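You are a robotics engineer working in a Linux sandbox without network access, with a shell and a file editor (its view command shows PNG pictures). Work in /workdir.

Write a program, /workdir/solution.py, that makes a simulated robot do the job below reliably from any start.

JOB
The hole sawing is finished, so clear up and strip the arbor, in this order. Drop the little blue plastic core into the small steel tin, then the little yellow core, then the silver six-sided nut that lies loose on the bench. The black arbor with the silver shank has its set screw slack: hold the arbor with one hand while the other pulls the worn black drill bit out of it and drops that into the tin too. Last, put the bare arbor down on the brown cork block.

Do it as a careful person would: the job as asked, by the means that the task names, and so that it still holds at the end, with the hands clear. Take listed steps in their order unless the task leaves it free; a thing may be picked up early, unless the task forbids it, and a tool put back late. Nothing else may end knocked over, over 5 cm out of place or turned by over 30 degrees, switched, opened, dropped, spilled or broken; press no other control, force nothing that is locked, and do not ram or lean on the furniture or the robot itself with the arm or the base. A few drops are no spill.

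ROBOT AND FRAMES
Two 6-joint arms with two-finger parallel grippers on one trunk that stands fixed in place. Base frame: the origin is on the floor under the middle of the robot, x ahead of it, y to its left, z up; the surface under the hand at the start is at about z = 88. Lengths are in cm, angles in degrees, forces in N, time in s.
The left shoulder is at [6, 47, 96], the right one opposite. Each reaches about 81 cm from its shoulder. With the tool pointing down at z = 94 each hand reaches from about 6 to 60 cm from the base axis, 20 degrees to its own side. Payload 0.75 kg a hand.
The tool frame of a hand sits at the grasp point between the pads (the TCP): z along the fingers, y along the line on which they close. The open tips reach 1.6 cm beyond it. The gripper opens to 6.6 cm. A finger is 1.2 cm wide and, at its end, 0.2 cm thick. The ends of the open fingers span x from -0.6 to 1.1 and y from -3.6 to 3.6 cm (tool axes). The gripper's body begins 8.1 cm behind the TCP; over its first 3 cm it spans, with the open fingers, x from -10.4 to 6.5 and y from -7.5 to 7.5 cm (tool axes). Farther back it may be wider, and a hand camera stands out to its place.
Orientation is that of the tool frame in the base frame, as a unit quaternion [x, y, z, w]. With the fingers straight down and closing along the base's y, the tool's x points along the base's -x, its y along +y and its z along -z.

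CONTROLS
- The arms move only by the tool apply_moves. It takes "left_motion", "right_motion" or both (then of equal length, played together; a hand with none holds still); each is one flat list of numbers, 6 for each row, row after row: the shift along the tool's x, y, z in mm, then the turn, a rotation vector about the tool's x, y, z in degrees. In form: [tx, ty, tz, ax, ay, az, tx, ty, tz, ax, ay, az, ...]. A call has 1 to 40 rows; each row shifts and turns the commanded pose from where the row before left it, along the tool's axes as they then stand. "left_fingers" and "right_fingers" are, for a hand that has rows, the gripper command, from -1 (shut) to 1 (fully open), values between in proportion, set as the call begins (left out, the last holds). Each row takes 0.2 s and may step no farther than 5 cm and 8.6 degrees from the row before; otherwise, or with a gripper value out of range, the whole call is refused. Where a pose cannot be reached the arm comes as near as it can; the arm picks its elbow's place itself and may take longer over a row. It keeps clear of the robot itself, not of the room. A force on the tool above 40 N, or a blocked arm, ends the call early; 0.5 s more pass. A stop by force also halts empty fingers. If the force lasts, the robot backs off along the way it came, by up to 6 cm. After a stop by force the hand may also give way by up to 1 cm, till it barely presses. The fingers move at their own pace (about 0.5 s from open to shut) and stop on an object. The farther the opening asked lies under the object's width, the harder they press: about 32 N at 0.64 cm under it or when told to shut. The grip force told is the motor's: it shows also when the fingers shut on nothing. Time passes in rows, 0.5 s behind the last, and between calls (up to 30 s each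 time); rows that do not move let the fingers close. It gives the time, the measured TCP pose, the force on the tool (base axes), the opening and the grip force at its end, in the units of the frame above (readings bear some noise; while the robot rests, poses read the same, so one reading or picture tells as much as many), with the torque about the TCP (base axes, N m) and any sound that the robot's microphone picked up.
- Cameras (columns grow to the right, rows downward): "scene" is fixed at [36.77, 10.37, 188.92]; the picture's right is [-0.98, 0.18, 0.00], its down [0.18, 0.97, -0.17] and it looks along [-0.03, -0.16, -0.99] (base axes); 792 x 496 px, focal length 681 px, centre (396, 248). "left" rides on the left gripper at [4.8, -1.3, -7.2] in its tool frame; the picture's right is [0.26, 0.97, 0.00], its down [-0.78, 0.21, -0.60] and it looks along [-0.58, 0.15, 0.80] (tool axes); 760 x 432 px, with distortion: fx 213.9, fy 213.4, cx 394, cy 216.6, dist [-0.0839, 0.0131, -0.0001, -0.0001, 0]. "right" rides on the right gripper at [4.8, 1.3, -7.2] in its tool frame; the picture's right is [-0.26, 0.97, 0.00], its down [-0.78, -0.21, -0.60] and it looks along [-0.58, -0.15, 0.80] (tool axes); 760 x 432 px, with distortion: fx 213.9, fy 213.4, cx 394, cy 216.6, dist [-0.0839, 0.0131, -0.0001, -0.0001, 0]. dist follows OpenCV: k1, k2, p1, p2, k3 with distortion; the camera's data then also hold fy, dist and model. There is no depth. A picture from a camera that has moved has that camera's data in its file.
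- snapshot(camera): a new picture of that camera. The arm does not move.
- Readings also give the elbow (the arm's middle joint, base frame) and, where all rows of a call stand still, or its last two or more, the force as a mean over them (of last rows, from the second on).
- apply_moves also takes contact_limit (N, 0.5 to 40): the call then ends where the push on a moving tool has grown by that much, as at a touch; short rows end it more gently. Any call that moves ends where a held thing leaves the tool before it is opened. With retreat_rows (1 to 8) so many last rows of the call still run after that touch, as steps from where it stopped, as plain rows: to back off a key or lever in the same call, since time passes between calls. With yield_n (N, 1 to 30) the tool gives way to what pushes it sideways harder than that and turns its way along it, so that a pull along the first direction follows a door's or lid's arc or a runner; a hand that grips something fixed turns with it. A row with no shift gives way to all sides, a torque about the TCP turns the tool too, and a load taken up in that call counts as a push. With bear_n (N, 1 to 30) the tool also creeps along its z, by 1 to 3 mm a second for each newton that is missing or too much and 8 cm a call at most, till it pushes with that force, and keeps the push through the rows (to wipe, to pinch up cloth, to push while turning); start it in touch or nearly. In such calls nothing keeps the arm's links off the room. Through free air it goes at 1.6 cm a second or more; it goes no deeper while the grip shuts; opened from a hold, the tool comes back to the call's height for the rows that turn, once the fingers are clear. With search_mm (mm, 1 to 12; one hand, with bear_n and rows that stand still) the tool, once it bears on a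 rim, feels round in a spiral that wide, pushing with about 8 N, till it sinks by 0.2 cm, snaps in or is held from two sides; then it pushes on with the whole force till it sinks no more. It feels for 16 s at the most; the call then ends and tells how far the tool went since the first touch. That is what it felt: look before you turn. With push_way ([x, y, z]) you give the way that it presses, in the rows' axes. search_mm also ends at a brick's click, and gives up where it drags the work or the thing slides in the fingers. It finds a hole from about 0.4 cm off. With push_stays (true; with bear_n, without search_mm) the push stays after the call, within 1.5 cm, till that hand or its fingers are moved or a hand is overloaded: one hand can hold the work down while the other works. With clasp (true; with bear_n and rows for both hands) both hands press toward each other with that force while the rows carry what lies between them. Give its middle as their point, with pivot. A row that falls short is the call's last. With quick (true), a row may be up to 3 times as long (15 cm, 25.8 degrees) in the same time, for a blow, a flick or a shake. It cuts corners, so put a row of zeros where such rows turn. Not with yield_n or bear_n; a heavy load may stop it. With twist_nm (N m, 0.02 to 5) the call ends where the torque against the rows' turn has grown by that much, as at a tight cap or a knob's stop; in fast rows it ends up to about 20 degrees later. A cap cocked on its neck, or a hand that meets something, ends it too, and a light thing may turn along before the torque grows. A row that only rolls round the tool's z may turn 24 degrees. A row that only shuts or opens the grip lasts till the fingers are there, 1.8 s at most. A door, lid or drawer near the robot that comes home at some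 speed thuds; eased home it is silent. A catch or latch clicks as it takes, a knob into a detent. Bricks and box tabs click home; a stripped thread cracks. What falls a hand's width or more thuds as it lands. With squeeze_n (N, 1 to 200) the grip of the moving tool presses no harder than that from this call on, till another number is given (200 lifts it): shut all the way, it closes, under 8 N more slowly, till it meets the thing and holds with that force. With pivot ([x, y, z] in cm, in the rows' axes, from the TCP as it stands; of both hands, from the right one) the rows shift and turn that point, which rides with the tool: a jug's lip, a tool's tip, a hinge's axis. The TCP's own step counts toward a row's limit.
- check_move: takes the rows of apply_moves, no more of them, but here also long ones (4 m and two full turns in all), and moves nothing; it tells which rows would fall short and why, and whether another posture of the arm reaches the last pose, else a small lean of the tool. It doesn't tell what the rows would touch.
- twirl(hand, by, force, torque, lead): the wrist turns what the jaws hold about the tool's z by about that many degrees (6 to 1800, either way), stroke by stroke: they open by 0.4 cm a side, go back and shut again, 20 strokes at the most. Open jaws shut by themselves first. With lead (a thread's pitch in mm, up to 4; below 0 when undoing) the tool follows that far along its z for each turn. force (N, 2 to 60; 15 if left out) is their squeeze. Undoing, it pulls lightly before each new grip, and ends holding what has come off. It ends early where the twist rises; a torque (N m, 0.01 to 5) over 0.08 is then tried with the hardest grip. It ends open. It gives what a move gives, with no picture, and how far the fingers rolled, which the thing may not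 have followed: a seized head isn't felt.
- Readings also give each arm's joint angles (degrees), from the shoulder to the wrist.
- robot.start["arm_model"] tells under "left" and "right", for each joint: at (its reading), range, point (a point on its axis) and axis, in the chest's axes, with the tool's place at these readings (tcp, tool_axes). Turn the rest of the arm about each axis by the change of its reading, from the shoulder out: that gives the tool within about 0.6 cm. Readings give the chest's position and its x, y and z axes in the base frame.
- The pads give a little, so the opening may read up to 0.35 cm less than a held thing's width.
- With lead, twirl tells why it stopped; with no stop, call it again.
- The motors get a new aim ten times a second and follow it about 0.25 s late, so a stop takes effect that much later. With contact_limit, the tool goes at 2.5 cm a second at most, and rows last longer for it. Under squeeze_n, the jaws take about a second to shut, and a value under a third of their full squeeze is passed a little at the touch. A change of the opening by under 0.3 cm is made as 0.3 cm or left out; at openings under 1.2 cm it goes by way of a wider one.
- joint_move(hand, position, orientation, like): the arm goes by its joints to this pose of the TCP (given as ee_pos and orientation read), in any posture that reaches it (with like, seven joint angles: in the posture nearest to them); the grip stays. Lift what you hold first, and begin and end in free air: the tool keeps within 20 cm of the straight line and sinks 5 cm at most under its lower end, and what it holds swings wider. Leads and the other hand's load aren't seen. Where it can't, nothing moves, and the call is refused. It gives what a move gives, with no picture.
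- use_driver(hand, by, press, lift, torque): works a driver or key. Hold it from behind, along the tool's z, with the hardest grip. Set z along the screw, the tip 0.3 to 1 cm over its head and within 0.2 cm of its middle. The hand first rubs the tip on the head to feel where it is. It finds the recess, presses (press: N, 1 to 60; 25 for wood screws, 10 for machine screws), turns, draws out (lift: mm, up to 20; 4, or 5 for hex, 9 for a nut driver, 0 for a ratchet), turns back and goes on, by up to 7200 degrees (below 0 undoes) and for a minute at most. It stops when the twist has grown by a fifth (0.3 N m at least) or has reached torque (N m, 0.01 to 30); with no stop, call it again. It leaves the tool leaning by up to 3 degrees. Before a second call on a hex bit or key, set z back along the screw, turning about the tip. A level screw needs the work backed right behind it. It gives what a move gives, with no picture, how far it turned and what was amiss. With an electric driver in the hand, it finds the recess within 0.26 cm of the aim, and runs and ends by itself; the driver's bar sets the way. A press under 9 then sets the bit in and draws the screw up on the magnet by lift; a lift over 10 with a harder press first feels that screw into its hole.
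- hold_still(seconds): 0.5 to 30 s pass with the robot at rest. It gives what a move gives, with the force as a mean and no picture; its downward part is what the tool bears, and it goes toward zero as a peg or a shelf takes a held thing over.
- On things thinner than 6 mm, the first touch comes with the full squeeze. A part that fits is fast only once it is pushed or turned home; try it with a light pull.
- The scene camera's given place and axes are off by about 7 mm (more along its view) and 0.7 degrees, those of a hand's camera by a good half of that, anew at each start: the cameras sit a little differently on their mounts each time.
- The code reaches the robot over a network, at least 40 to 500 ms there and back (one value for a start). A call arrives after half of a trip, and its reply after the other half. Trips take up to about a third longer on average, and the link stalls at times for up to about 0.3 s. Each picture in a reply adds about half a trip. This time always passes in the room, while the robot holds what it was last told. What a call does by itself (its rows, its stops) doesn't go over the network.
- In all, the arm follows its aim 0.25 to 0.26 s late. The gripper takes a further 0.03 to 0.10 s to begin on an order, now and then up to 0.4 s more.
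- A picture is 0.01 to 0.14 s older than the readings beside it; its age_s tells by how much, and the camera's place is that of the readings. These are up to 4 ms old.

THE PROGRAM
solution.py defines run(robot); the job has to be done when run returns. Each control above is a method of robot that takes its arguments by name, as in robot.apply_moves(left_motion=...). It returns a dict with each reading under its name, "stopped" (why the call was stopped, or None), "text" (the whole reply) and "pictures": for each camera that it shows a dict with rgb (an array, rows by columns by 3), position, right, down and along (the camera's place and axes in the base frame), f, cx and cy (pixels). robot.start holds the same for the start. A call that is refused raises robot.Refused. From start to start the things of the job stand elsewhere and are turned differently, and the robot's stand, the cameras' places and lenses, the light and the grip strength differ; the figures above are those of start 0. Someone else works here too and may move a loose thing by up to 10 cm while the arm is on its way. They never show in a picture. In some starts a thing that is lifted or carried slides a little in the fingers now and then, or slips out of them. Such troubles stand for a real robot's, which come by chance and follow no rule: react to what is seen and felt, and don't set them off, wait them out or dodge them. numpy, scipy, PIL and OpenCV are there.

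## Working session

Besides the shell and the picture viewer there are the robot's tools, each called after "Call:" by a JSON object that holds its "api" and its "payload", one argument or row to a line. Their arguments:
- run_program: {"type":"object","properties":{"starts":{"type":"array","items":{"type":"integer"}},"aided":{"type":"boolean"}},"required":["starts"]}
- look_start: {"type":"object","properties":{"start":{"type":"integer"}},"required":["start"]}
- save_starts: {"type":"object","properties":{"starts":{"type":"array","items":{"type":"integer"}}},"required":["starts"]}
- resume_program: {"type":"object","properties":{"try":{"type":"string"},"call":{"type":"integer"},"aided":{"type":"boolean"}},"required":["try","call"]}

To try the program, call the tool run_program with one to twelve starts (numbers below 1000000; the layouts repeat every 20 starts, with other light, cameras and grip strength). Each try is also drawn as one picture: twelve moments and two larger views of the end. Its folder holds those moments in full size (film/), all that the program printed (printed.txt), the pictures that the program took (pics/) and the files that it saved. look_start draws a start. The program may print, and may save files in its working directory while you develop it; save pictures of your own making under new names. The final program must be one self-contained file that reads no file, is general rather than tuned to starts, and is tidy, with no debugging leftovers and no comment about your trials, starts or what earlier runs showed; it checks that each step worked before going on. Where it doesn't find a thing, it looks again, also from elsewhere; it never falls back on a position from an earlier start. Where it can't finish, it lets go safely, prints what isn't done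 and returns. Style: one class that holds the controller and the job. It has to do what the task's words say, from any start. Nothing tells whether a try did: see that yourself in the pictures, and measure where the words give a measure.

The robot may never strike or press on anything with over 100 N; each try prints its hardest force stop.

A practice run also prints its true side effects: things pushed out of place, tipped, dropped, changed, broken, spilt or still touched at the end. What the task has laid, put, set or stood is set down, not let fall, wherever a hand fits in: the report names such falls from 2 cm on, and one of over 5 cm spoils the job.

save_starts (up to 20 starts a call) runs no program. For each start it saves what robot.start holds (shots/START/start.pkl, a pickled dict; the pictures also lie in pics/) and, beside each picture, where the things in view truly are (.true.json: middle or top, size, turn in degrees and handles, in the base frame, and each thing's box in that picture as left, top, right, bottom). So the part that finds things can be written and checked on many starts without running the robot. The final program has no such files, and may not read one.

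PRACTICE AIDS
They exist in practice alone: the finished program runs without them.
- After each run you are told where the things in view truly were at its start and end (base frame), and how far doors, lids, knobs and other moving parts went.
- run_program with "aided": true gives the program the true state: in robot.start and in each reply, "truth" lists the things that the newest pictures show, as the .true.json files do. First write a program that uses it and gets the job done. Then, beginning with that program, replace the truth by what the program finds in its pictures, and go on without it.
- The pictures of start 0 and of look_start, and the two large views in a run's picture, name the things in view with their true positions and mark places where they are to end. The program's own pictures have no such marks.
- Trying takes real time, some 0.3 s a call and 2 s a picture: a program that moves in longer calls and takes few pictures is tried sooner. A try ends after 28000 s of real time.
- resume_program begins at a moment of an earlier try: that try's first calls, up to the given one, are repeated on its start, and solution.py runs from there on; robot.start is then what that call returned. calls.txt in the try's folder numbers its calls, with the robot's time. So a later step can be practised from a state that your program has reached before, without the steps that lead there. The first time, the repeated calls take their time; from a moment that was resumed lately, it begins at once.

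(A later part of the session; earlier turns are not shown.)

View /tmp/m0.png

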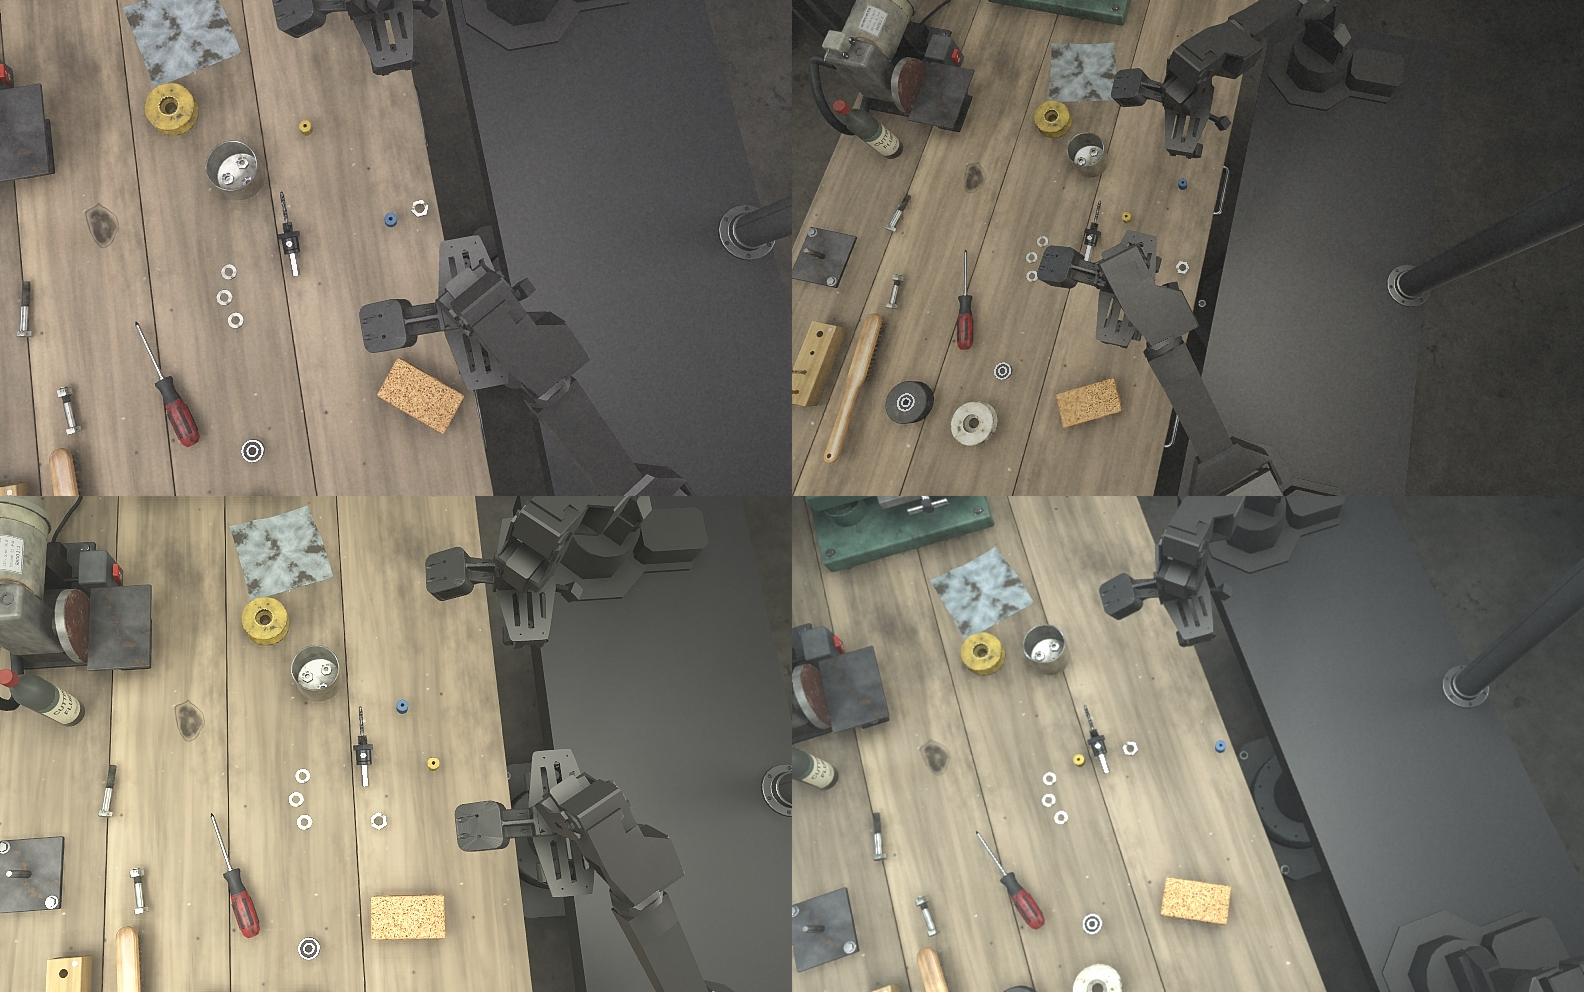

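View /tmp/m1.png

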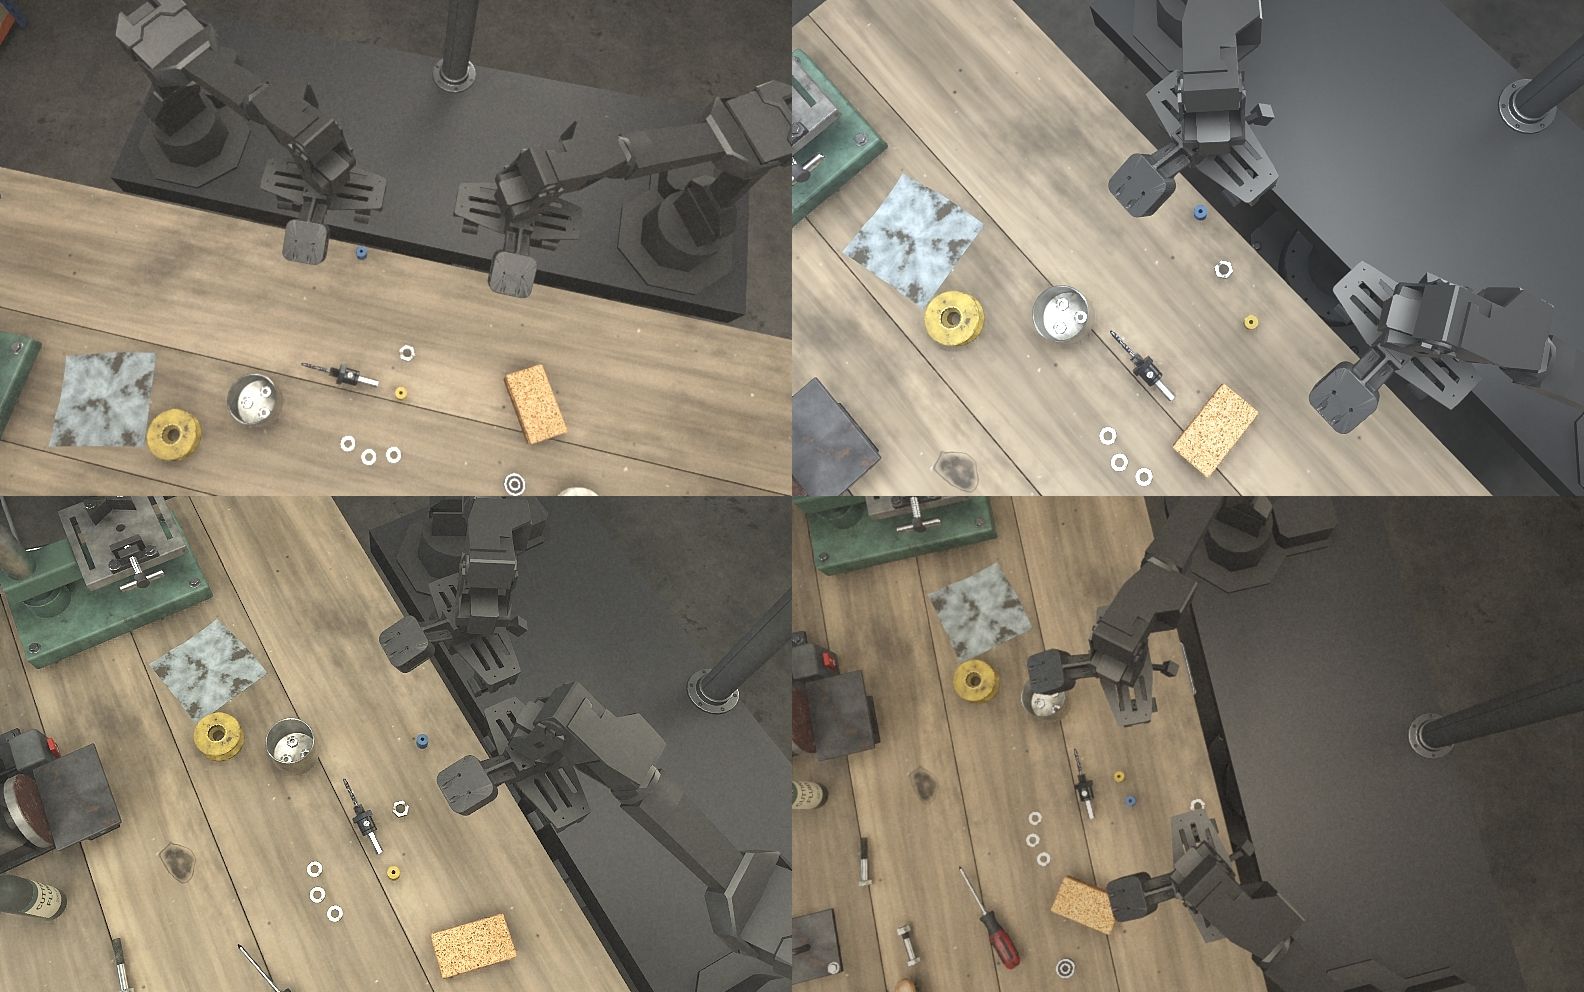

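View /tmp/m2.png

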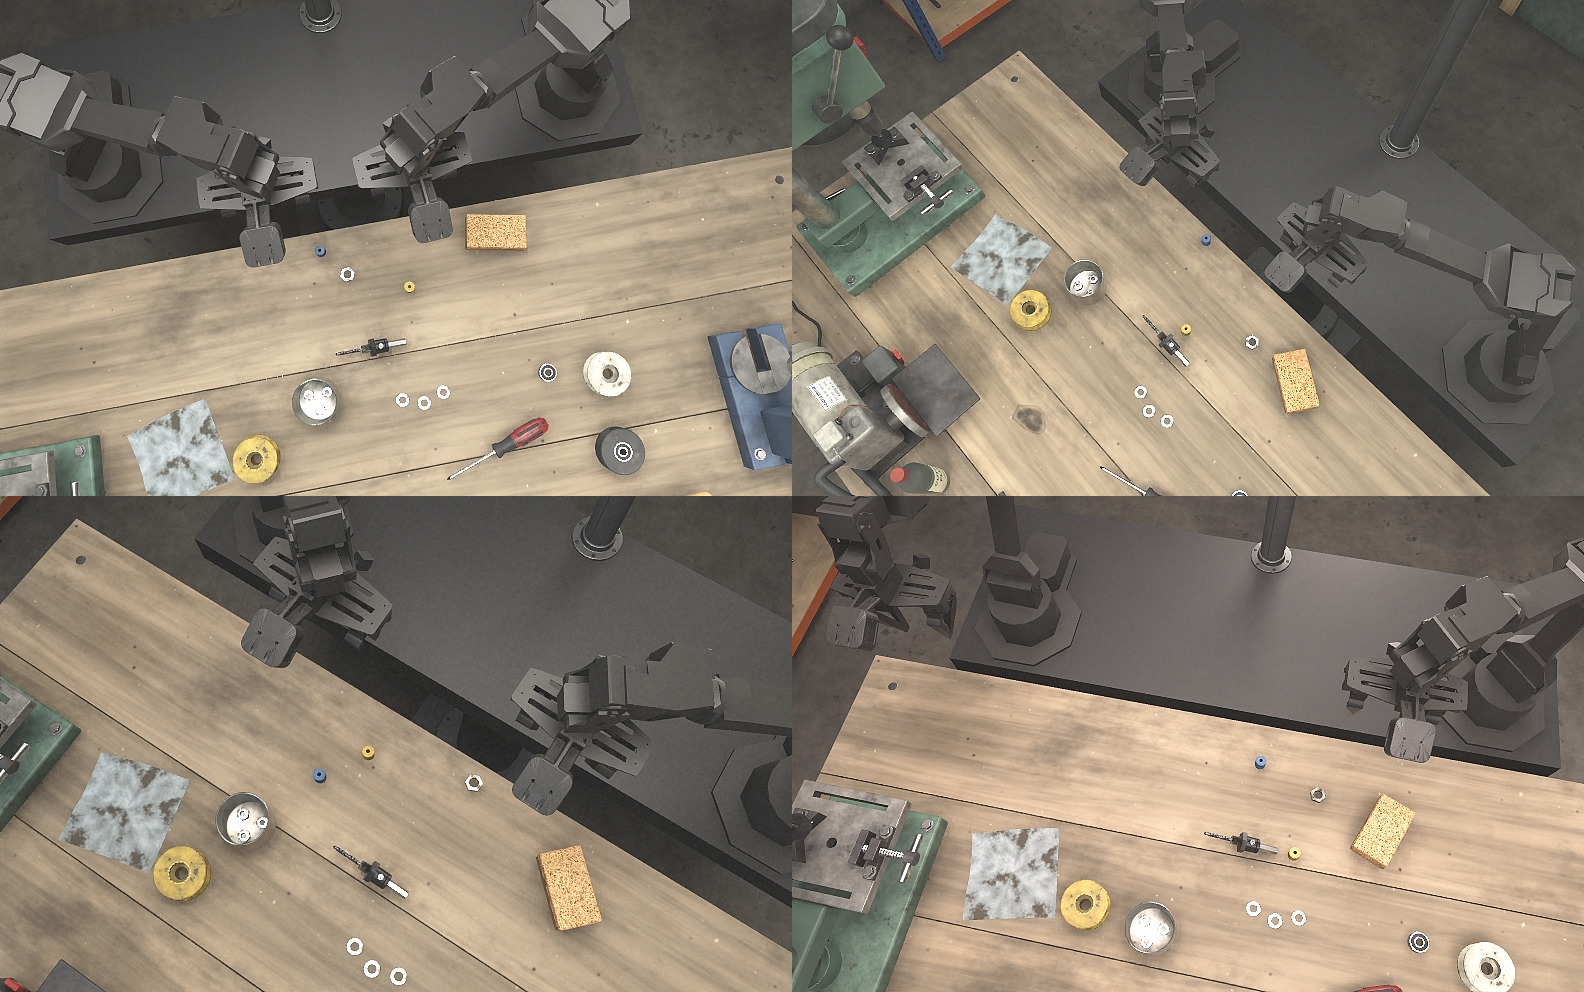

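View /tmp/m3.png

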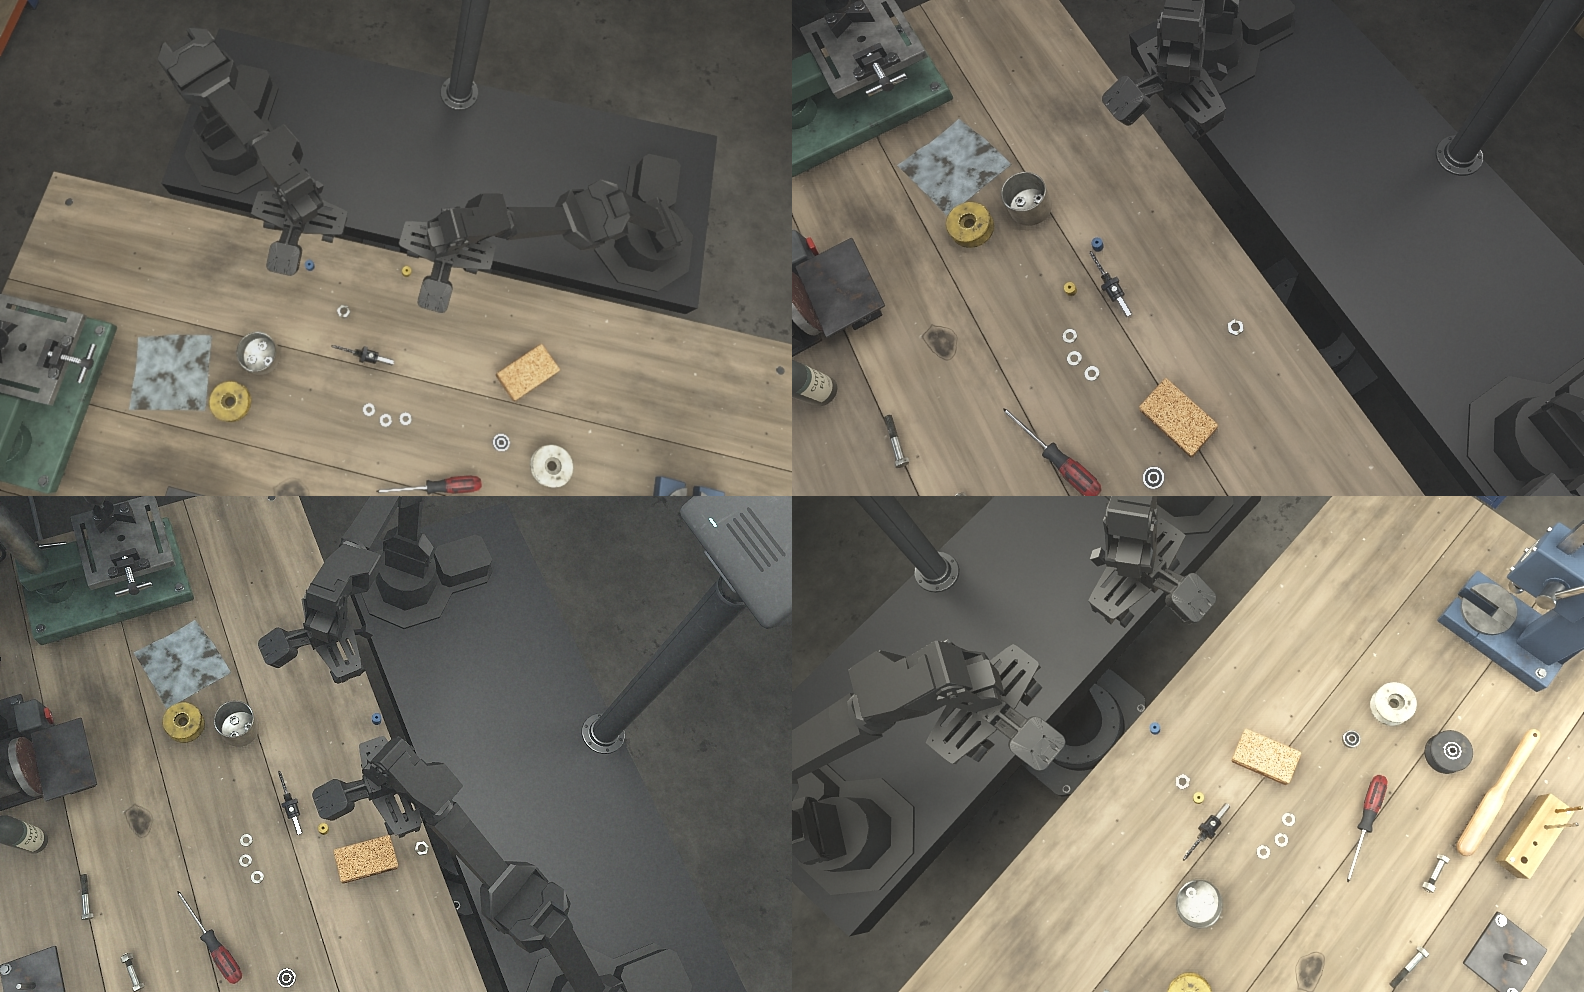

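View /tmp/m4.png

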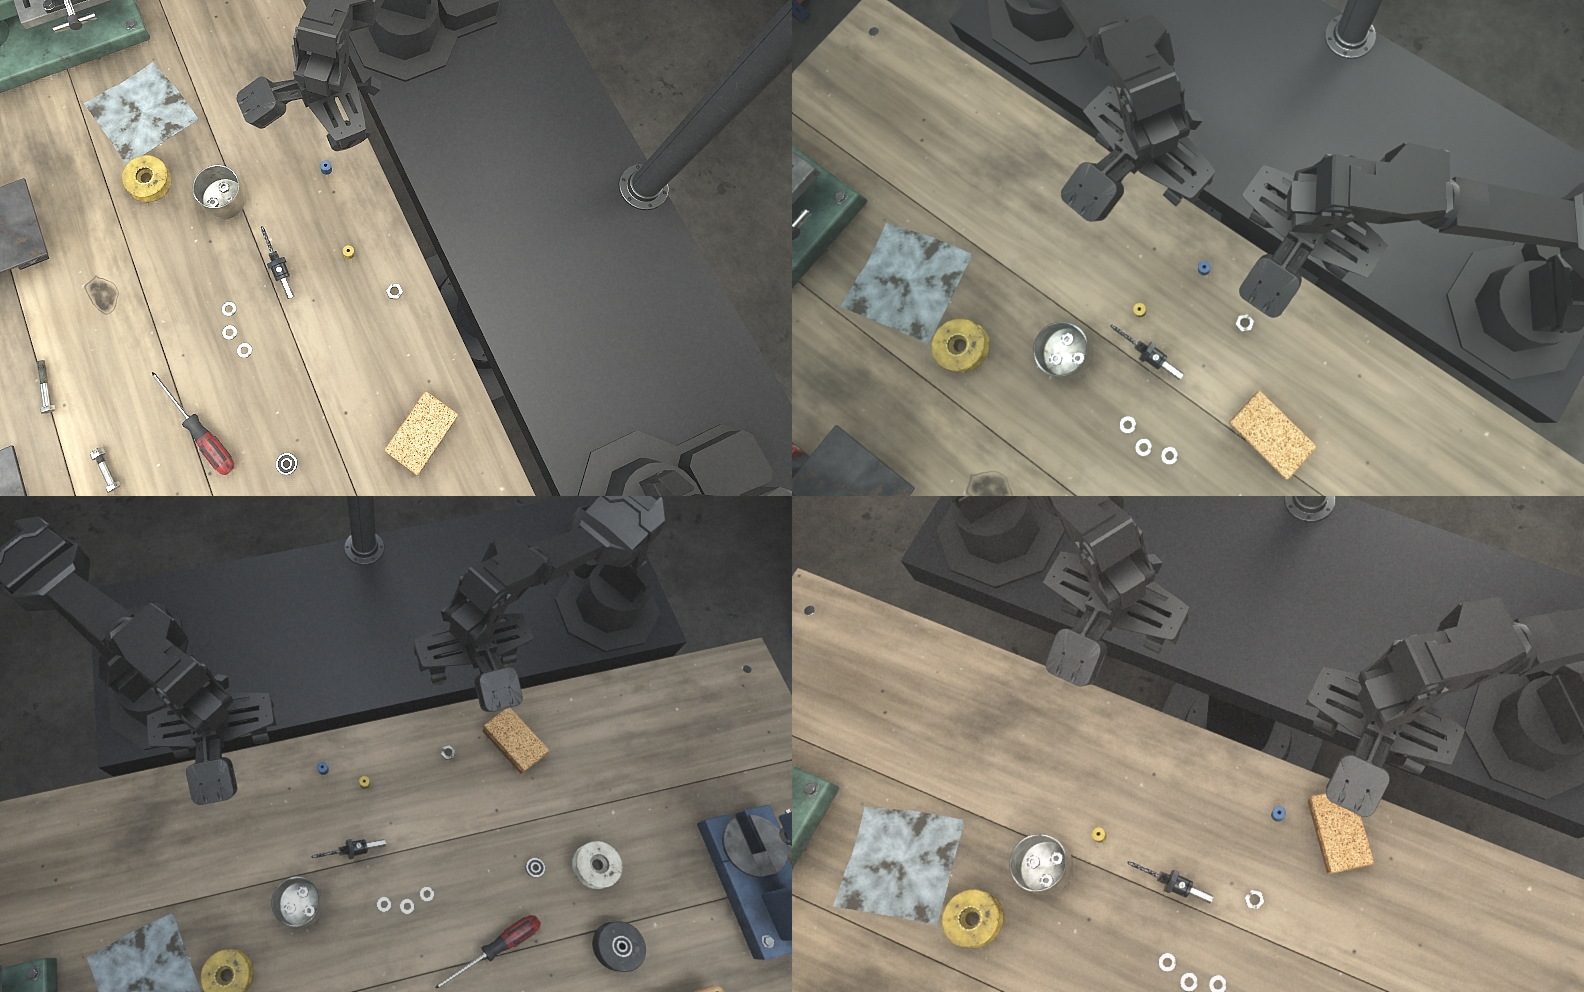

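```bash
cd /workdir; mkdir -p dev; cat > dev/zoom0.py <<'E'
import json,pickle,cv2,numpy as np
def proj(p,X):
    d=np.asarray(X,float)-p['position']
    x=d@p['right']/(d@p['along']);y=d@p['down']/(d@p['along'])
    return np.stack([p['cx']+p['f']*x,p['cy']+p['f']*y],-1)
tiles=[]
for i in [0,2,5,10,16,17,19,11]:
    s=pickle.load(open(f'shots/{i}/start.pkl','rb'));p=s['pictures']['scene']
    T={t['name']:t for t in json.load(open(f'shots/{i}/pics/000_scene.true.json'))['things']}
    c=np.array(T['drill arbor']['centre'])
    g=np.stack(np.meshgrid(np.linspace(4,-4,200),np.linspace(-12,8,500)),-1)
    X=np.concatenate([g+c[:2],np.full((500,200,1),89.6)],-1)
    uv=proj(p,X).astype(np.float32)
    tiles.append(cv2.remap(p['rgb'],uv[...,0],uv[...,1],cv2.INTER_CUBIC))
cv2.imwrite('/tmp/a.png',np.hstack(tiles)[...,::-1])
E
python3 dev/zoom0.py
```

```text
(no output)
```

View /tmp/a.png

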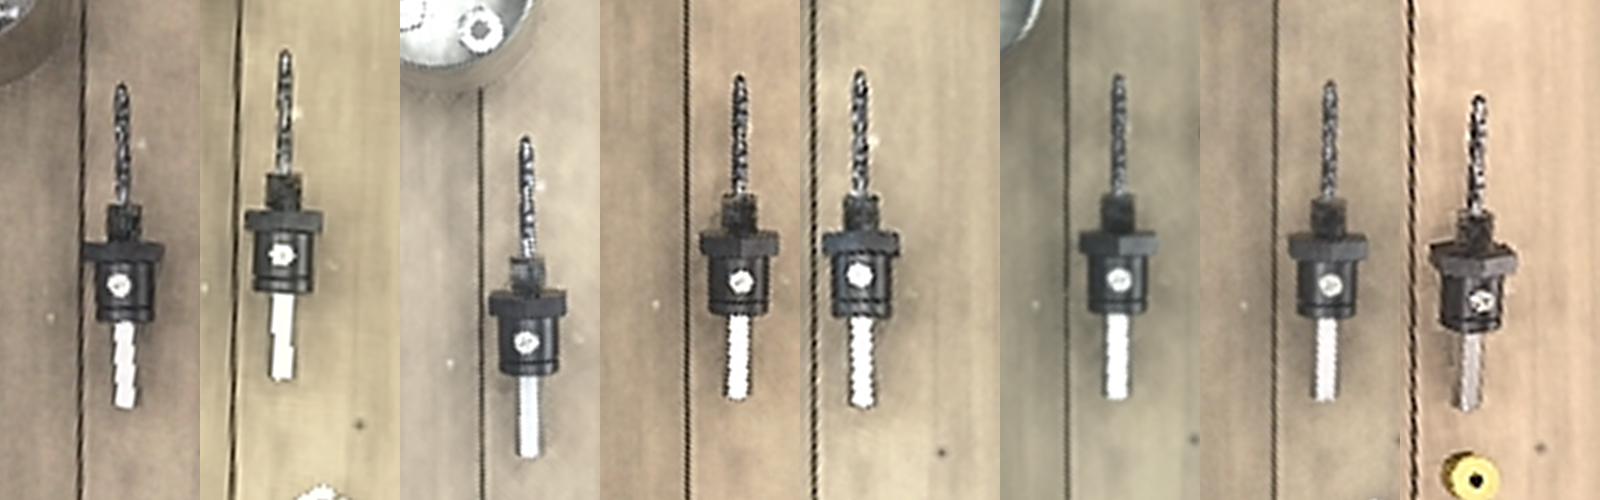

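```bash
cd /workdir; cat > solution.py <<'E'
import numpy as np, pickle, os, time, sys
from scipy.spatial.transform import Rotation as Ro
LOG=[]
def pose(r,h): return np.array(r[h+'_ee_pos']),Ro.from_quat(r[h+'_orientation']).as_matrix()
def rows(p0,R0,p1,R1,step=3.0,astep=6.0):
    rv=Ro.from_matrix(R0.T@R1).as_rotvec(degrees=True)
    n=int(max(1,np.ceil(np.linalg.norm(p1-p0)/step),np.ceil(np.linalg.norm(rv)/astep)))
    out=[];R=R0
    for i in range(n):
        out+=list(R.T@(p1-p0)/n*10)+list(rv/n)
        R=R@Ro.from_rotvec(rv/n,degrees=True).as_matrix()
    return [float(v) for v in out]
def run(robot):
    print(os.getcwd(),os.path.exists('/workdir/dev'),[a for a in dir(robot)])
    r=robot.start
    T=r['truth']; print(type(T), T if not isinstance(T,list) else T[:2])
    D=np.diag([-1.,1,-1])
    def rec(tag,r):
        LOG.append((tag,r)); print('---',tag, list(r['pictures']) if r.get('pictures') else None, r['t'], r['stopped'],r['right_ee_pos'],r['right_orientation'],r['right_wrist_force'],r['right_width'])
    r=robot.apply_moves(right_motion=[0]*6); rec('zero',r); print(r['text']); print(r.keys())
    r=robot.apply_moves(right_motion=[0]*6); rec('zero',r)
    p,R=pose(r,'right'); R=D
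    c=robot.check_move(right_motion=[-400,300,0,0,0,0]); print(c)
    for tgt in [(34.6,-10.8,105),(34.6,-10.8,98),(34.6,-10.8,94),(34.6,-10.8,91),(34.6,-10.8,98),(45,-27.5,100)]:
        t=np.array(tgt,float)
        r=robot.apply_moves(right_motion=rows(p,R,t,D)); p=t; rec(str(tgt),r)
        r=robot.hold_still(seconds=0.5); rec('hold',r)
    print(r['text'])
    for f in (0.3,-0.3,-1):
        r=robot.apply_moves(right_motion=[0]*6,right_fingers=f); rec('f%s'%f,r)
    r=robot.snapshot(camera='scene'); rec('snap',r); print(r['text'])
    pickle.dump(LOG,open('log.pkl','wb'))
E
```

```text
(no output)
```

Call:
{"api": "run_program", "payload": {
  "starts": [0],
  "aided": true
}}

```text
start 0: the program crashed; ended at 21 s after 19 calls; force stops 0; side effects: none; picture: runs/002_start0/film.png
truly, at the start (base frame, cm): plastic core offcut middle [34.6, -10.8, 89.0], turned 109.0 degrees; small tin middle [56.2, -21.9, 91.0], turned 9.0 degrees; plastic core offcut middle [45.0, -27.5, 89.0], turned 12.0 degrees; arbor nut middle [29.9, -11.9, 88.3], turned -174.0 degrees; drill arbor middle [50.0, -9.0, 89.4], turned 0.0 degrees; worn pilot drill bit middle [50.0, -13.3, 90.2], turned 0.0 degrees; sanding block middle [34.9, 15.5, 89.5], turned 140.0 degrees; arbor set screw middle [50.0, -9.5, 90.9], turned to 540.0 degrees (shut 0.0, open 540.0); nut middle [55.5, -23.7, 88.8], turned 49.0 degrees; nut middle [55.0, -20.4, 88.8], turned 29.0 degrees; nut middle [58.1, -21.6, 88.8], turned 9.0 degrees; steel washer middle [60.0, 0.0, 88.1], turned -90.0 degrees; yellow carriage wheel middle [65.0, -34.0, 89.5], turned 0.0 degrees; ball bearing middle [60.0, 19.0, 88.5], turned -90.0 degrees; loose bearing's inner race middle [60.0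, 19.0, 88.5], turned to -0.0 degrees (shut 0.0, open 360.0); fixings drawer middle [48.8, -31.0, 74.9], slid to 0.0 (shut 0.0, open 34.0)
truly, at the end (base frame, cm): plastic core offcut middle [34.6, -10.8, 89.0], turned 109.0 degrees; small tin middle [56.2, -21.9, 91.0], turned 9.0 degrees; plastic core offcut middle [45.0, -27.5, 89.0], turned 12.0 degrees; arbor nut middle [29.9, -11.9, 88.3], turned -174.0 degrees; drill arbor middle [50.0, -9.0, 89.4], turned 0.0 degrees; worn pilot drill bit middle [50.0, -13.3, 90.2], turned 0.0 degrees; sanding block middle [34.9, 15.5, 89.5], turned 140.0 degrees; nut middle [55.5, -23.7, 88.8], turned 49.0 degrees; nut middle [55.0, -20.4, 88.8], turned 29.0 degrees; nut middle [58.1, -21.6, 88.8], turned 9.0 degrees; arbor set screw middle [50.0, -9.5, 90.9], turned to 540.0 degrees (shut 0.0, open 540.0); yellow carriage wheel middle [65.0, -34.0, 89.5], turned 0.0 degrees; fixings drawer middle [48.8, -31.0, 74.9], slid to 0.0 (shut 0.0, open 34.0); steel washer middle [60.0, -7.4, 88.1], turned -90.0 degrees; grey rag middle [62.3, -47.5, 88.1], its own corners [[53.3, -42.0, 88.1], [57.2, -56.3, 88.3], [71.2, -53.1, 88.3], [67.8, -38.6, 88.1]], 100% lying open; steel washer middle [61.2, -3.7, 88.1], turned -90.0 degrees
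truly, parts that move: arbor set screw turns from 0 (shut) to 540 (open) degrees: 540 at the start, 540 to 540 on the way, 540 at the end; loose bearing's inner race turns from 0 (shut) to 360 (open) degrees: -0 at the start, -0 to -0 on the way, -0 at the end; fixings drawer slides from 0 (shut) to 340 (open) mm: 0 at the start, 0 to 0 on the way, 0 at the end
2, -11.01, 94.33] [-0.001, 1.0, -0.002, -0.002] [1.3, 0.7, 4.6] 6.59
--- (34.6, -10.8, 91) None 10.4 None [34.44, -11.08, 91.63] [-0.002, 1.0, -0.002, -0.001] [1.6, 1.4, 5.2] 6.59
--- hold None 11.5 None [34.41, -11.1, 91.48] [-0.002, 1.0, -0.003, -0.002] [-1.2, -1.6, 3.8] 6.59
--- (34.6, -10.8, 98) None 12.8 None [34.52, -10.99, 96.06] [-0.001, 1.0, -0.019, -0.015] [1.1, 1.2, -7.6] 6.59
--- hold None 13.9 None [34.53, -10.96, 96.15] [-0.001, 1.0, -0.019, -0.015] [2.4, 0.5, -7.8] 6.59
--- (45, -27.5, 100) None 16.1 None [44.92, -27.44, 98.76] [0.0, 1.0, -0.01, -0.017] [-2.4, 0.4, -6.8] 6.59
--- hold None 17.2 None [44.98, -27.48, 98.8] [0.0, 1.0, -0.01, -0.017] [-0.5, -0.5, -6.7] 6.59
t: 17.2
left_ee_pos: [28.27, 6.58, 112.44]
left_orientation: [0.002, 1.0, 0.007, -0.003]
left_wrist_force: [0.5, -1.5, 0.7]
left_mean force: [0.79, -1.65, 1.26]
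left_moment: [0.1, 0.09, 0.0]
left_width: 6.59
left_finger_force: 0.1
left_joint angles: [61.1, 27.8, 0.0, 37.2, 0.1, 115.9, 60.9]
left_elbow: [15.29, 30.1, 119.7]
right_ee_pos: [44.98, -27.48, 98.8]
right_orientation: [0.0, 1.0, -0.01, -0.017]
right_wrist_force: [-0.5, -0.5, -6.7]
right_mean force: [-1.85, -0.02, -7.02]
right_moment: [0.12, -0.32, -0.03]
right_width: 6.59
right_finger_force: 0.0
right_joint angles: [26.6, 17.4, 0.0, 80.5, -0.1, 84.4, 26.6]
right_elbow: [19.09, -40.39, 122.89]
chest position: [-0.02, -0.01, 96.0]
chest axes: [[1.0, 0.0, 0.0], [0.0, 1.0, 0.0], [0.0, 0.0, 1.0]]
--- f0.3 None 18.3 None [44.99, -27.49, 98.83] [0.0, 1.0, -0.01, -0.017] [6.2, 4.1, -2.1] 4.3
--- f-0.3 None 19.4 None [45.0, -27.49, 98.85] [0.0, 1.0, -0.009, -0.016] [5.6, 3.1, -1.8] 2.3
--- f-1 None 20.5 None [45.01, -27.49, 98.88] [0.0, 1.0, -0.009, -0.016] [5.4, 2.7, -2.9] 0.0
Traceback (most recent call last):
  File "solution.py", line 31, in run
    r=robot.snapshot(camera='scene'); rec('snap',r); print(r['text'])
                                      ~~~^^^^^^^^^^
  File "solution.py", line 19, in rec
    LOG.append((tag,r)); print('---',tag, list(r['pictures']) if r.get('pictures') else None, r['t'], r['stopped'],r['right_ee_pos'],r['right_orientation'],r['right_wrist_force'],r['right_width'])
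                                                                                              ~^^^^^
KeyError: 't'
```

```bash
cd /workdir; ls -R runs | head -40; cat runs/002_start0/printed.txt | cut -c1-900 | head -70; cat runs/002_start0/calls.txt | cut -c1-200 | head
```

```text
runs:
002_start0

runs/002_start0:
calls.txt
film
film.png
pics
printed.txt
solution.py

runs/002_start0/film:
00_0s.png
01_0s.png
02_6s.png
03_6s.png
04_12s.png
05_12s.png
06_17s.png
07_17s.png
08_21s.png
09_21s.png
10_21s.png
11_21s.png

runs/002_start0/pics:
000_left.json
000_left.png
000_right.json
000_right.png
000_scene.json
000_scene.png
022_scene.json
022_scene.png
/workdir/runs/002_start0 True ['Refused', '__class__', '__delattr__', '__dict__', '__dir__', '__doc__', '__eq__', '__firstlineno__', '__format__', '__ge__', '__getattr__', '__getattribute__', '__getstate__', '__gt__', '__hash__', '__init__', '__init_subclass__', '__le__', '__lt__', '__module__', '__ne__', '__new__', '__reduce__', '__reduce_ex__', '__repr__', '__setattr__', '__sizeof__', '__static_attributes__', '__str__', '__subclasshook__', '__weakref__', '_answer', '_n', 'start']
<class 'list'> [{'name': 'plastic core offcut', 'centre': [34.6, -10.8, 89.0], 'size': [1.9, 1.9, 2.0], 'yaw': 109.0, 'tilt': 0, 'foot_top_z': [88.0, 90.0]}, {'name': 'small tin', 'centre': [56.2, -21.9, 91.0], 'size': [7.6, 7.6, 6.0], 'yaw': 9.0, 'tilt': 0, 'foot_top_z': [88.0, 94.0]}]
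--- zero None 0.8 None [31.55, -27.47, 112.78] [-0.001, 1.0, -0.003, -0.004] [-0.3, -2.3, -1.9] 6.59
t: 0.8
left_ee_pos: [28.28, 6.57, 112.5]
left_orientation: [0.002, 1.0, 0.006, -0.004]
left_wrist_force: [6.2, -11.2, 9.0]
left_mean force: [5.62, -9.18, 7.69]
left_moment: [0.18, 0.17, -0.03]
left_width: 6.59
left_finger_force: 0.1
left_joint angles: [61.1, 27.9, 0.0, 37.0, 0.1, 116.0, 60.9]
left_elbow: [15.29, 30.1, 119.7]
right_ee_pos: [31.55, -27.47, 112.78]
right_orientation: [-0.001, 1.0, -0.003, -0.004]
right_wrist_force: [-0.3, -2.3, -1.9]
right_mean force: [-0.65, -0.73, -1.81]
right_moment: [0.22, -0.26, 0.05]
right_width: 6.59
right_finger_force: 0.1
right_joint angles: [37.4, -5.6, 0.0, 83.4, 0.0, 102.8, 37.3]
right_elbow: [8.39, -45.2, 126.41]
right joints allow a turn about the tool's z of: [130.0, -210.0]
chest position: [-0.02, -0.01, 96.0]
chest axes: [[1.0, 0.0, 0.0], [0.0, 1.0, 0.0], [0.0, 0.0, 1.0]]
dict_keys(['stopped', 'text', 't', 'left_ee_pos', 'left_orientation', 'left_wrist_force', 'left_mean force', 'left_moment', 'left_width', 'left_finger_force', 'left_joint angles', 'left_elbow', 'right_ee_pos', 'right_orientation', 'right_wrist_force', 'right_mean force', 'right_moment', 'right_width', 'right_finger_force', 'right_joint angles', 'right_elbow', "right joints allow a turn about the tool's z of", 'chest position', 'chest axes', 'truth', 'pictures'])
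--- zero None 1.7 None [31.54, -27.47, 112.78] [-0.001, 1.0, -0.003, -0.004] [-0.4, -0.7, -1.2] 6.59
{'stopped': None, 'text': 'right hand would fall short: row 1 (row 1: joint 5 at its end (1 is at the shoulder); short by 34.1 cm and 0.0 degrees; no clear posture reaches the last pose from here)', 'right hand would fall short': 'row 1 (row 1: joint 5 at its end (1 is at the shoulder); short by 34.1 cm and 0.0 degrees; no clear posture reaches the last pose from here)', 'truth': [{'name': 'plastic core offcut', 'centre': [34.6, -10.8, 89.0], 'size': [1.9, 1.9, 2.0], 'yaw': 109.0, 'tilt': 0, 'foot_top_z': [88.0, 90.0]}, {'name': 'small tin', 'centre': [56.2, -21.9, 91.0], 'size': [7.6, 7.6, 6.0], 'yaw': 9.0, 'tilt': 0, 'foot_top_z': [88.0, 94.0]}, {'name': 'plastic core offcut', 'centre': [45.0, -27.5, 89.0], 'size': [1.9, 1.9, 2.0], 'yaw': 12.0, 'tilt': 0, 'foot_top_z': [88.0, 90.0]}, {'name': 'arbor nut', 'centre': [29.9, -11.9, 88.3], 'size': [2.8, 2.4, 0.7], 'yaw': -174.0, 'tilt': 0,
--- (34.6, -10.8, 105) None 3.9 None [34.61, -10.98, 105.06] [-0.001, 1.0, -0.004, -0.003] [-10.9, -14.1, -7.7] 6.59
--- hold None 5.0 None [34.63, -10.91, 105.07] [-0.001, 1.0, -0.004, -0.003] [-10.4, -15.1, -7.9] 6.59
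--- (34.6, -10.8, 98) None 6.2 None [34.56, -10.97, 98.2] [-0.002, 1.0, -0.006, -0.004] [4.4, 5.4, 5.3] 6.59
--- hold None 7.3 None [34.59, -10.94, 98.15] [-0.001, 1.0, -0.005, -0.004] [3.0, 4.0, 4.8] 6.59
--- (34.6, -10.8, 94) None 8.4 None [34.51, -11.02, 94.44] [-0.001, 1.0, -0.002, -0.002] [1.7, 1.1, 5.5] 6.59
--- hold None 9.5 None [34.52, -11.01, 94.33] [-0.001, 1.0, -0.002, -0.002] [1.3, 0.7, 4.6] 6.59
--- (34.6, -10.8, 91) None 10.4 None [34.44, -11.08, 91.63] [-0.002, 1.0, -0.002, -0.001] [1.6, 1.4, 5.2] 6.59
--- hold None 11.5 None [34.41, -11.1, 91.48] [-0.002, 1.0, -0.003, -0.002] [-1.2, -1.6, 3.8] 6.59
--- (34.6, -10.8, 98) None 12.8 None [34.52, -10.99, 96.06] [-0.001, 1.0, -0.019, -0.015] [1.1, 1.2, -7.6] 6.59
--- hold None 13.9 None [34.53, -10.96, 96.15] [-0.001, 1.0, -0.019, -0.015] [2.4, 0.5, -7.8] 6.59
--- (45, -27.5, 100) None 16.1 None [44.92, -27.44, 98.76] [0.0, 1.0, -0.01, -0.017] [-2.4, 0.4, -6.8] 6.59
--- hold None 17.2 None [44.98, -27.48, 98.8] [0.0, 1.0, -0.01, -0.017] [-0.5, -0.5, -6.7] 6.59
t: 17.2
left_ee_pos: [28.27, 6.58, 112.44]
left_orientation: [0.002, 1.0, 0.007, -0.003]
left_wrist_force: [0.5, -1.5, 0.7]
left_mean force: [0.79, -1.65, 1.26]
left_moment: [0.1, 0.09, 0.0]
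left_width: 6.59
left_finger_force: 0.1
left_joint angles: [61.1, 27.8, 0.0, 37.2, 0.1, 115.9, 60.9]
left_elbow: [15.29, 30.1, 119.7]
right_ee_pos: [44.98, -27.48, 98.8]
right_orientation: [0.0, 1.0, -0.01, -0.017]
right_wrist_force: [-0.5, -0.5, -6.7]
right_mean force: [-1.85, -0.02, -7.02]
right_moment: [0.12, -0.32, -0.03]
right_width: 6.59
right_finger_force: 0.0
right_joint angles: [26.6, 17.4, 0.0, 80.5, -0.1, 84.4, 26.6]
right_elbow: [19.09, -40.39, 122.89]
chest position: [-0.02, -0.01, 96.0]
chest axes: [[1.0, 0.0, 0.0], [0.0, 1.0, 0.0], [0.0, 0.0, 1.0]]
--- f0.3 None 18.3 None [44.99, -27.49, 98.83] [0.0, 1.0, -0.01, -0.017] [6.2, 4.1, -2.1] 4.3
--- f-0.3 None 19.4 None [45.0, -27.49, 98.85] [0.0, 1.0, -0.009, -0.016] [5.6, 3.1, -1.8] 2.3
--- f-1 None 20.5 None [45.01, -27.49, 98.88] [0.0, 1.0, -0.009, -0.016] [5.4, 2.7, -2.9] 0.0
Traceback (most recent call last):
  File "solution.py", line 31, in run
1 0.8 s apply_moves
2 1.7 s apply_moves
3 1.8 s check_move
4 3.9 s apply_moves
5 5.0 s hold_still
6 6.2 s apply_moves
7 7.3 s hold_still
8 8.4 s apply_moves
9 9.5 s hold_still
10 10.4 s apply_moves
```

View /workdir/runs/002_start0/film.png

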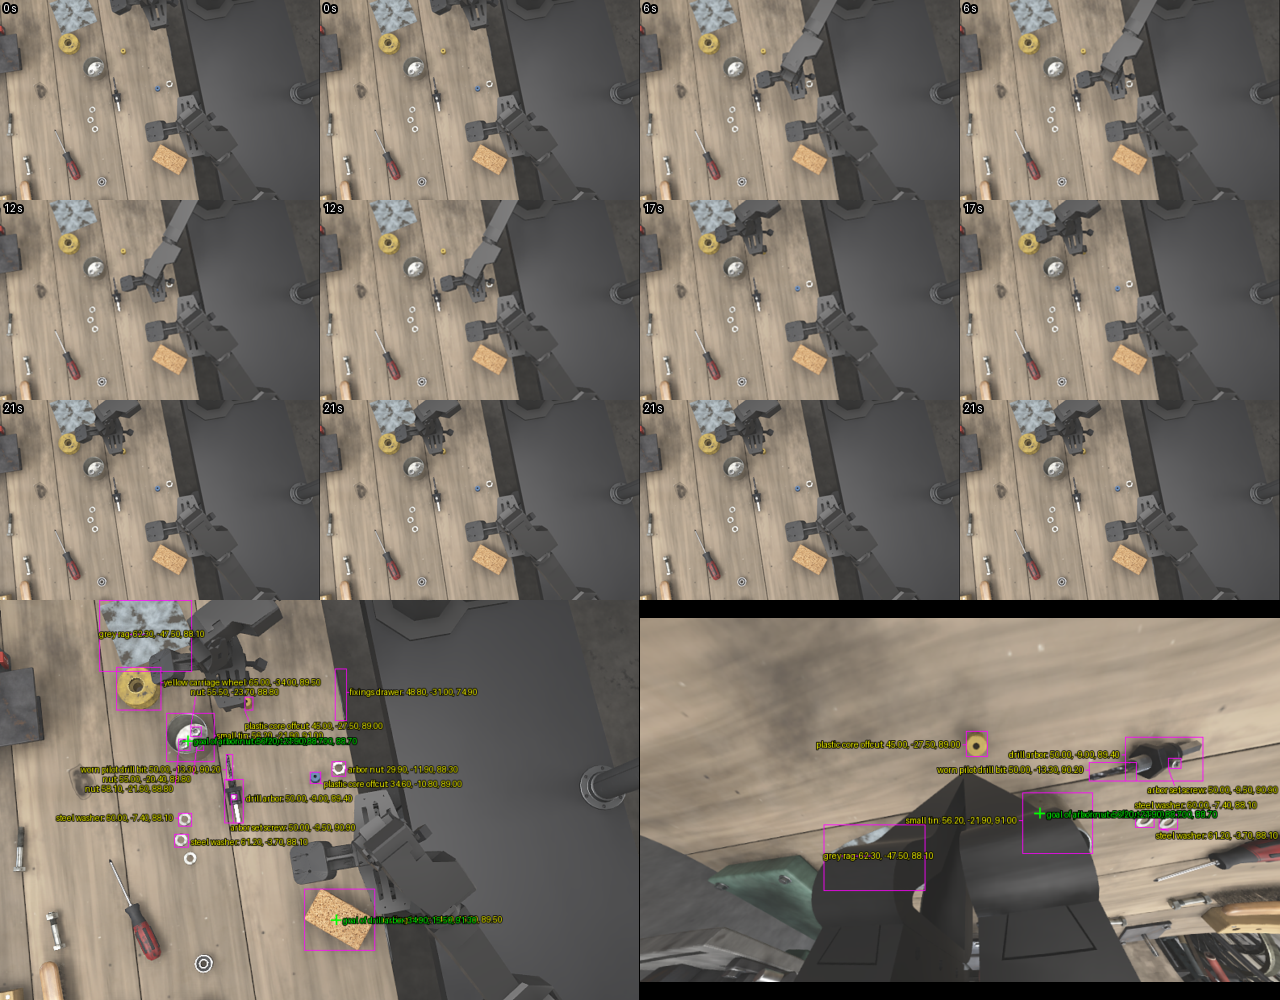

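```bash
cd /workdir; cat > dev/base.py <<'E'
import numpy as np, pickle
from scipy.spatial.transform import Rotation as Ro
D=np.diag([-1.,1,-1])
def ori(yaw=0,lean=0,roll=0):
    return Ro.from_euler('z',yaw,degrees=True).as_matrix()@Ro.from_euler('y',-lean,degrees=True).as_matrix()@Ro.from_euler('x',roll,degrees=True).as_matrix()@D
def rows(p0,R0,p1,R1,step=3.0,astep=6.0):
    rv=Ro.from_matrix(R0.T@R1).as_rotvec(degrees=True)
    n=int(max(1,np.ceil(np.linalg.norm(p1-p0)/step),np.ceil(np.linalg.norm(rv)/astep)))
    out=[];R=R0
    for i in range(n):
        out+=list(R.T@(p1-p0)/n*10)+list(rv/n)
        R=R@Ro.from_rotvec(rv/n,degrees=True).as_matrix()
    return [float(v) for v in out]
class Dev:
    def __init__(s,robot):
        s.robot=robot;s.r=robot.start;s.log=[('start',robot.start,None)]
        s.cmd={h:(np.array(s.r[h+'_ee_pos'])+[0,0,.4],s.pose(h)[1]) for h in('left','right')}
        s.T={}
        for t in robot.start.get('truth',[]): s.T.setdefault(t['name'],[]).append(t)
    def pose(s,h): return np.array(s.r[h+'_ee_pos']),Ro.from_quat(s.r[h+'_orientation']).as_matrix()
    def go(s,h,p,R=None,w=None,step=3.0,**k):
        p0,R0=s.cmd[h];p=np.array(p,float);R=R0 if R is None else R
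        a={h+'_motion':rows(p0,R0,p,R,step)}
        if w is not None:a[h+'_fingers']=w/3.3-1
        s.r=s.robot.apply_moves(**a,**k);s.cmd[h]=(p,R)
        q,Q=s.pose(h)
        print(h[0],'go',np.round(p,1),'err',np.round(q-p,2),np.round(Ro.from_matrix(Q@R.T).as_rotvec(degrees=True),1),'F',s.r[h+'_wrist_force'],'w',s.r[h+'_width'],s.r[h+'_finger_force'],s.r['stopped'] or '')
    def snap(s,c,tag=''):
        r=s.robot.snapshot(camera=c);s.log.append((tag,r,s.r));return r
    def save(s): pickle.dump(s.log,open('log.pkl','wb'))
E
cat > solution.py <<'E'
import sys; sys.path.insert(0,'/workdir/dev')
from base import *
def run(robot):
    d=Dev(robot)
    d.go('left',(22,32,110),D); d.go('right',(22,-32,110),D)
    d.snap('scene','park')
    sh=np.array([6,-47.])
    for n,t in [('core',d.T['plastic core offcut'][0]),('core',d.T['plastic core offcut'][1]),('nut',d.T['arbor nut'][0])]:
        c=np.array(t['centre'][:2]); v=c-sh; az=np.degrees(np.arctan2(v[1],v[0])); lean=np.clip((np.linalg.norm(v)-54)*3,0,35)
        R=ori(az,lean)
        for z,w in [(102,6.6),(96,4.4),(92.5,4.4)]:
            d.go('right',(*c,z),R,w=w); d.snap('right',n)
        d.go('right',(*c,102))
    c=np.array(d.T['small tin'][0]['centre'][:2]); v=c-sh; az=np.degrees(np.arctan2(v[1],v[0])); lean=np.clip((np.linalg.norm(v)-50)*3,0,35)
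    for z in (106,99):
        d.go('right',(*c,z),ori(az,lean),w=1.9); d.snap('right','tin')
    d.go('right',(*c,104))
    c=np.array(d.T['drill arbor'][0]['centre'][:2])
    for z,w in [(102,6.6),(96,4.4),(93.5,4.4)]:
        d.go('right',(*c,z),ori(90,20),w=w); d.snap('right','arbor')
    d.go('right',(*c,104)); d.go('right',(22,-32,110),D,w=0); d.snap('right','shut')
    c=np.array(d.T['sanding block'][0]['centre'][:2])
    for z in (105,97):
        d.go('left',(*c,z),ori(-40,0),w=2.4); d.snap('left','cork')
    d.snap('scene','end')
    d.save()
E
```

```text
(no output)
```

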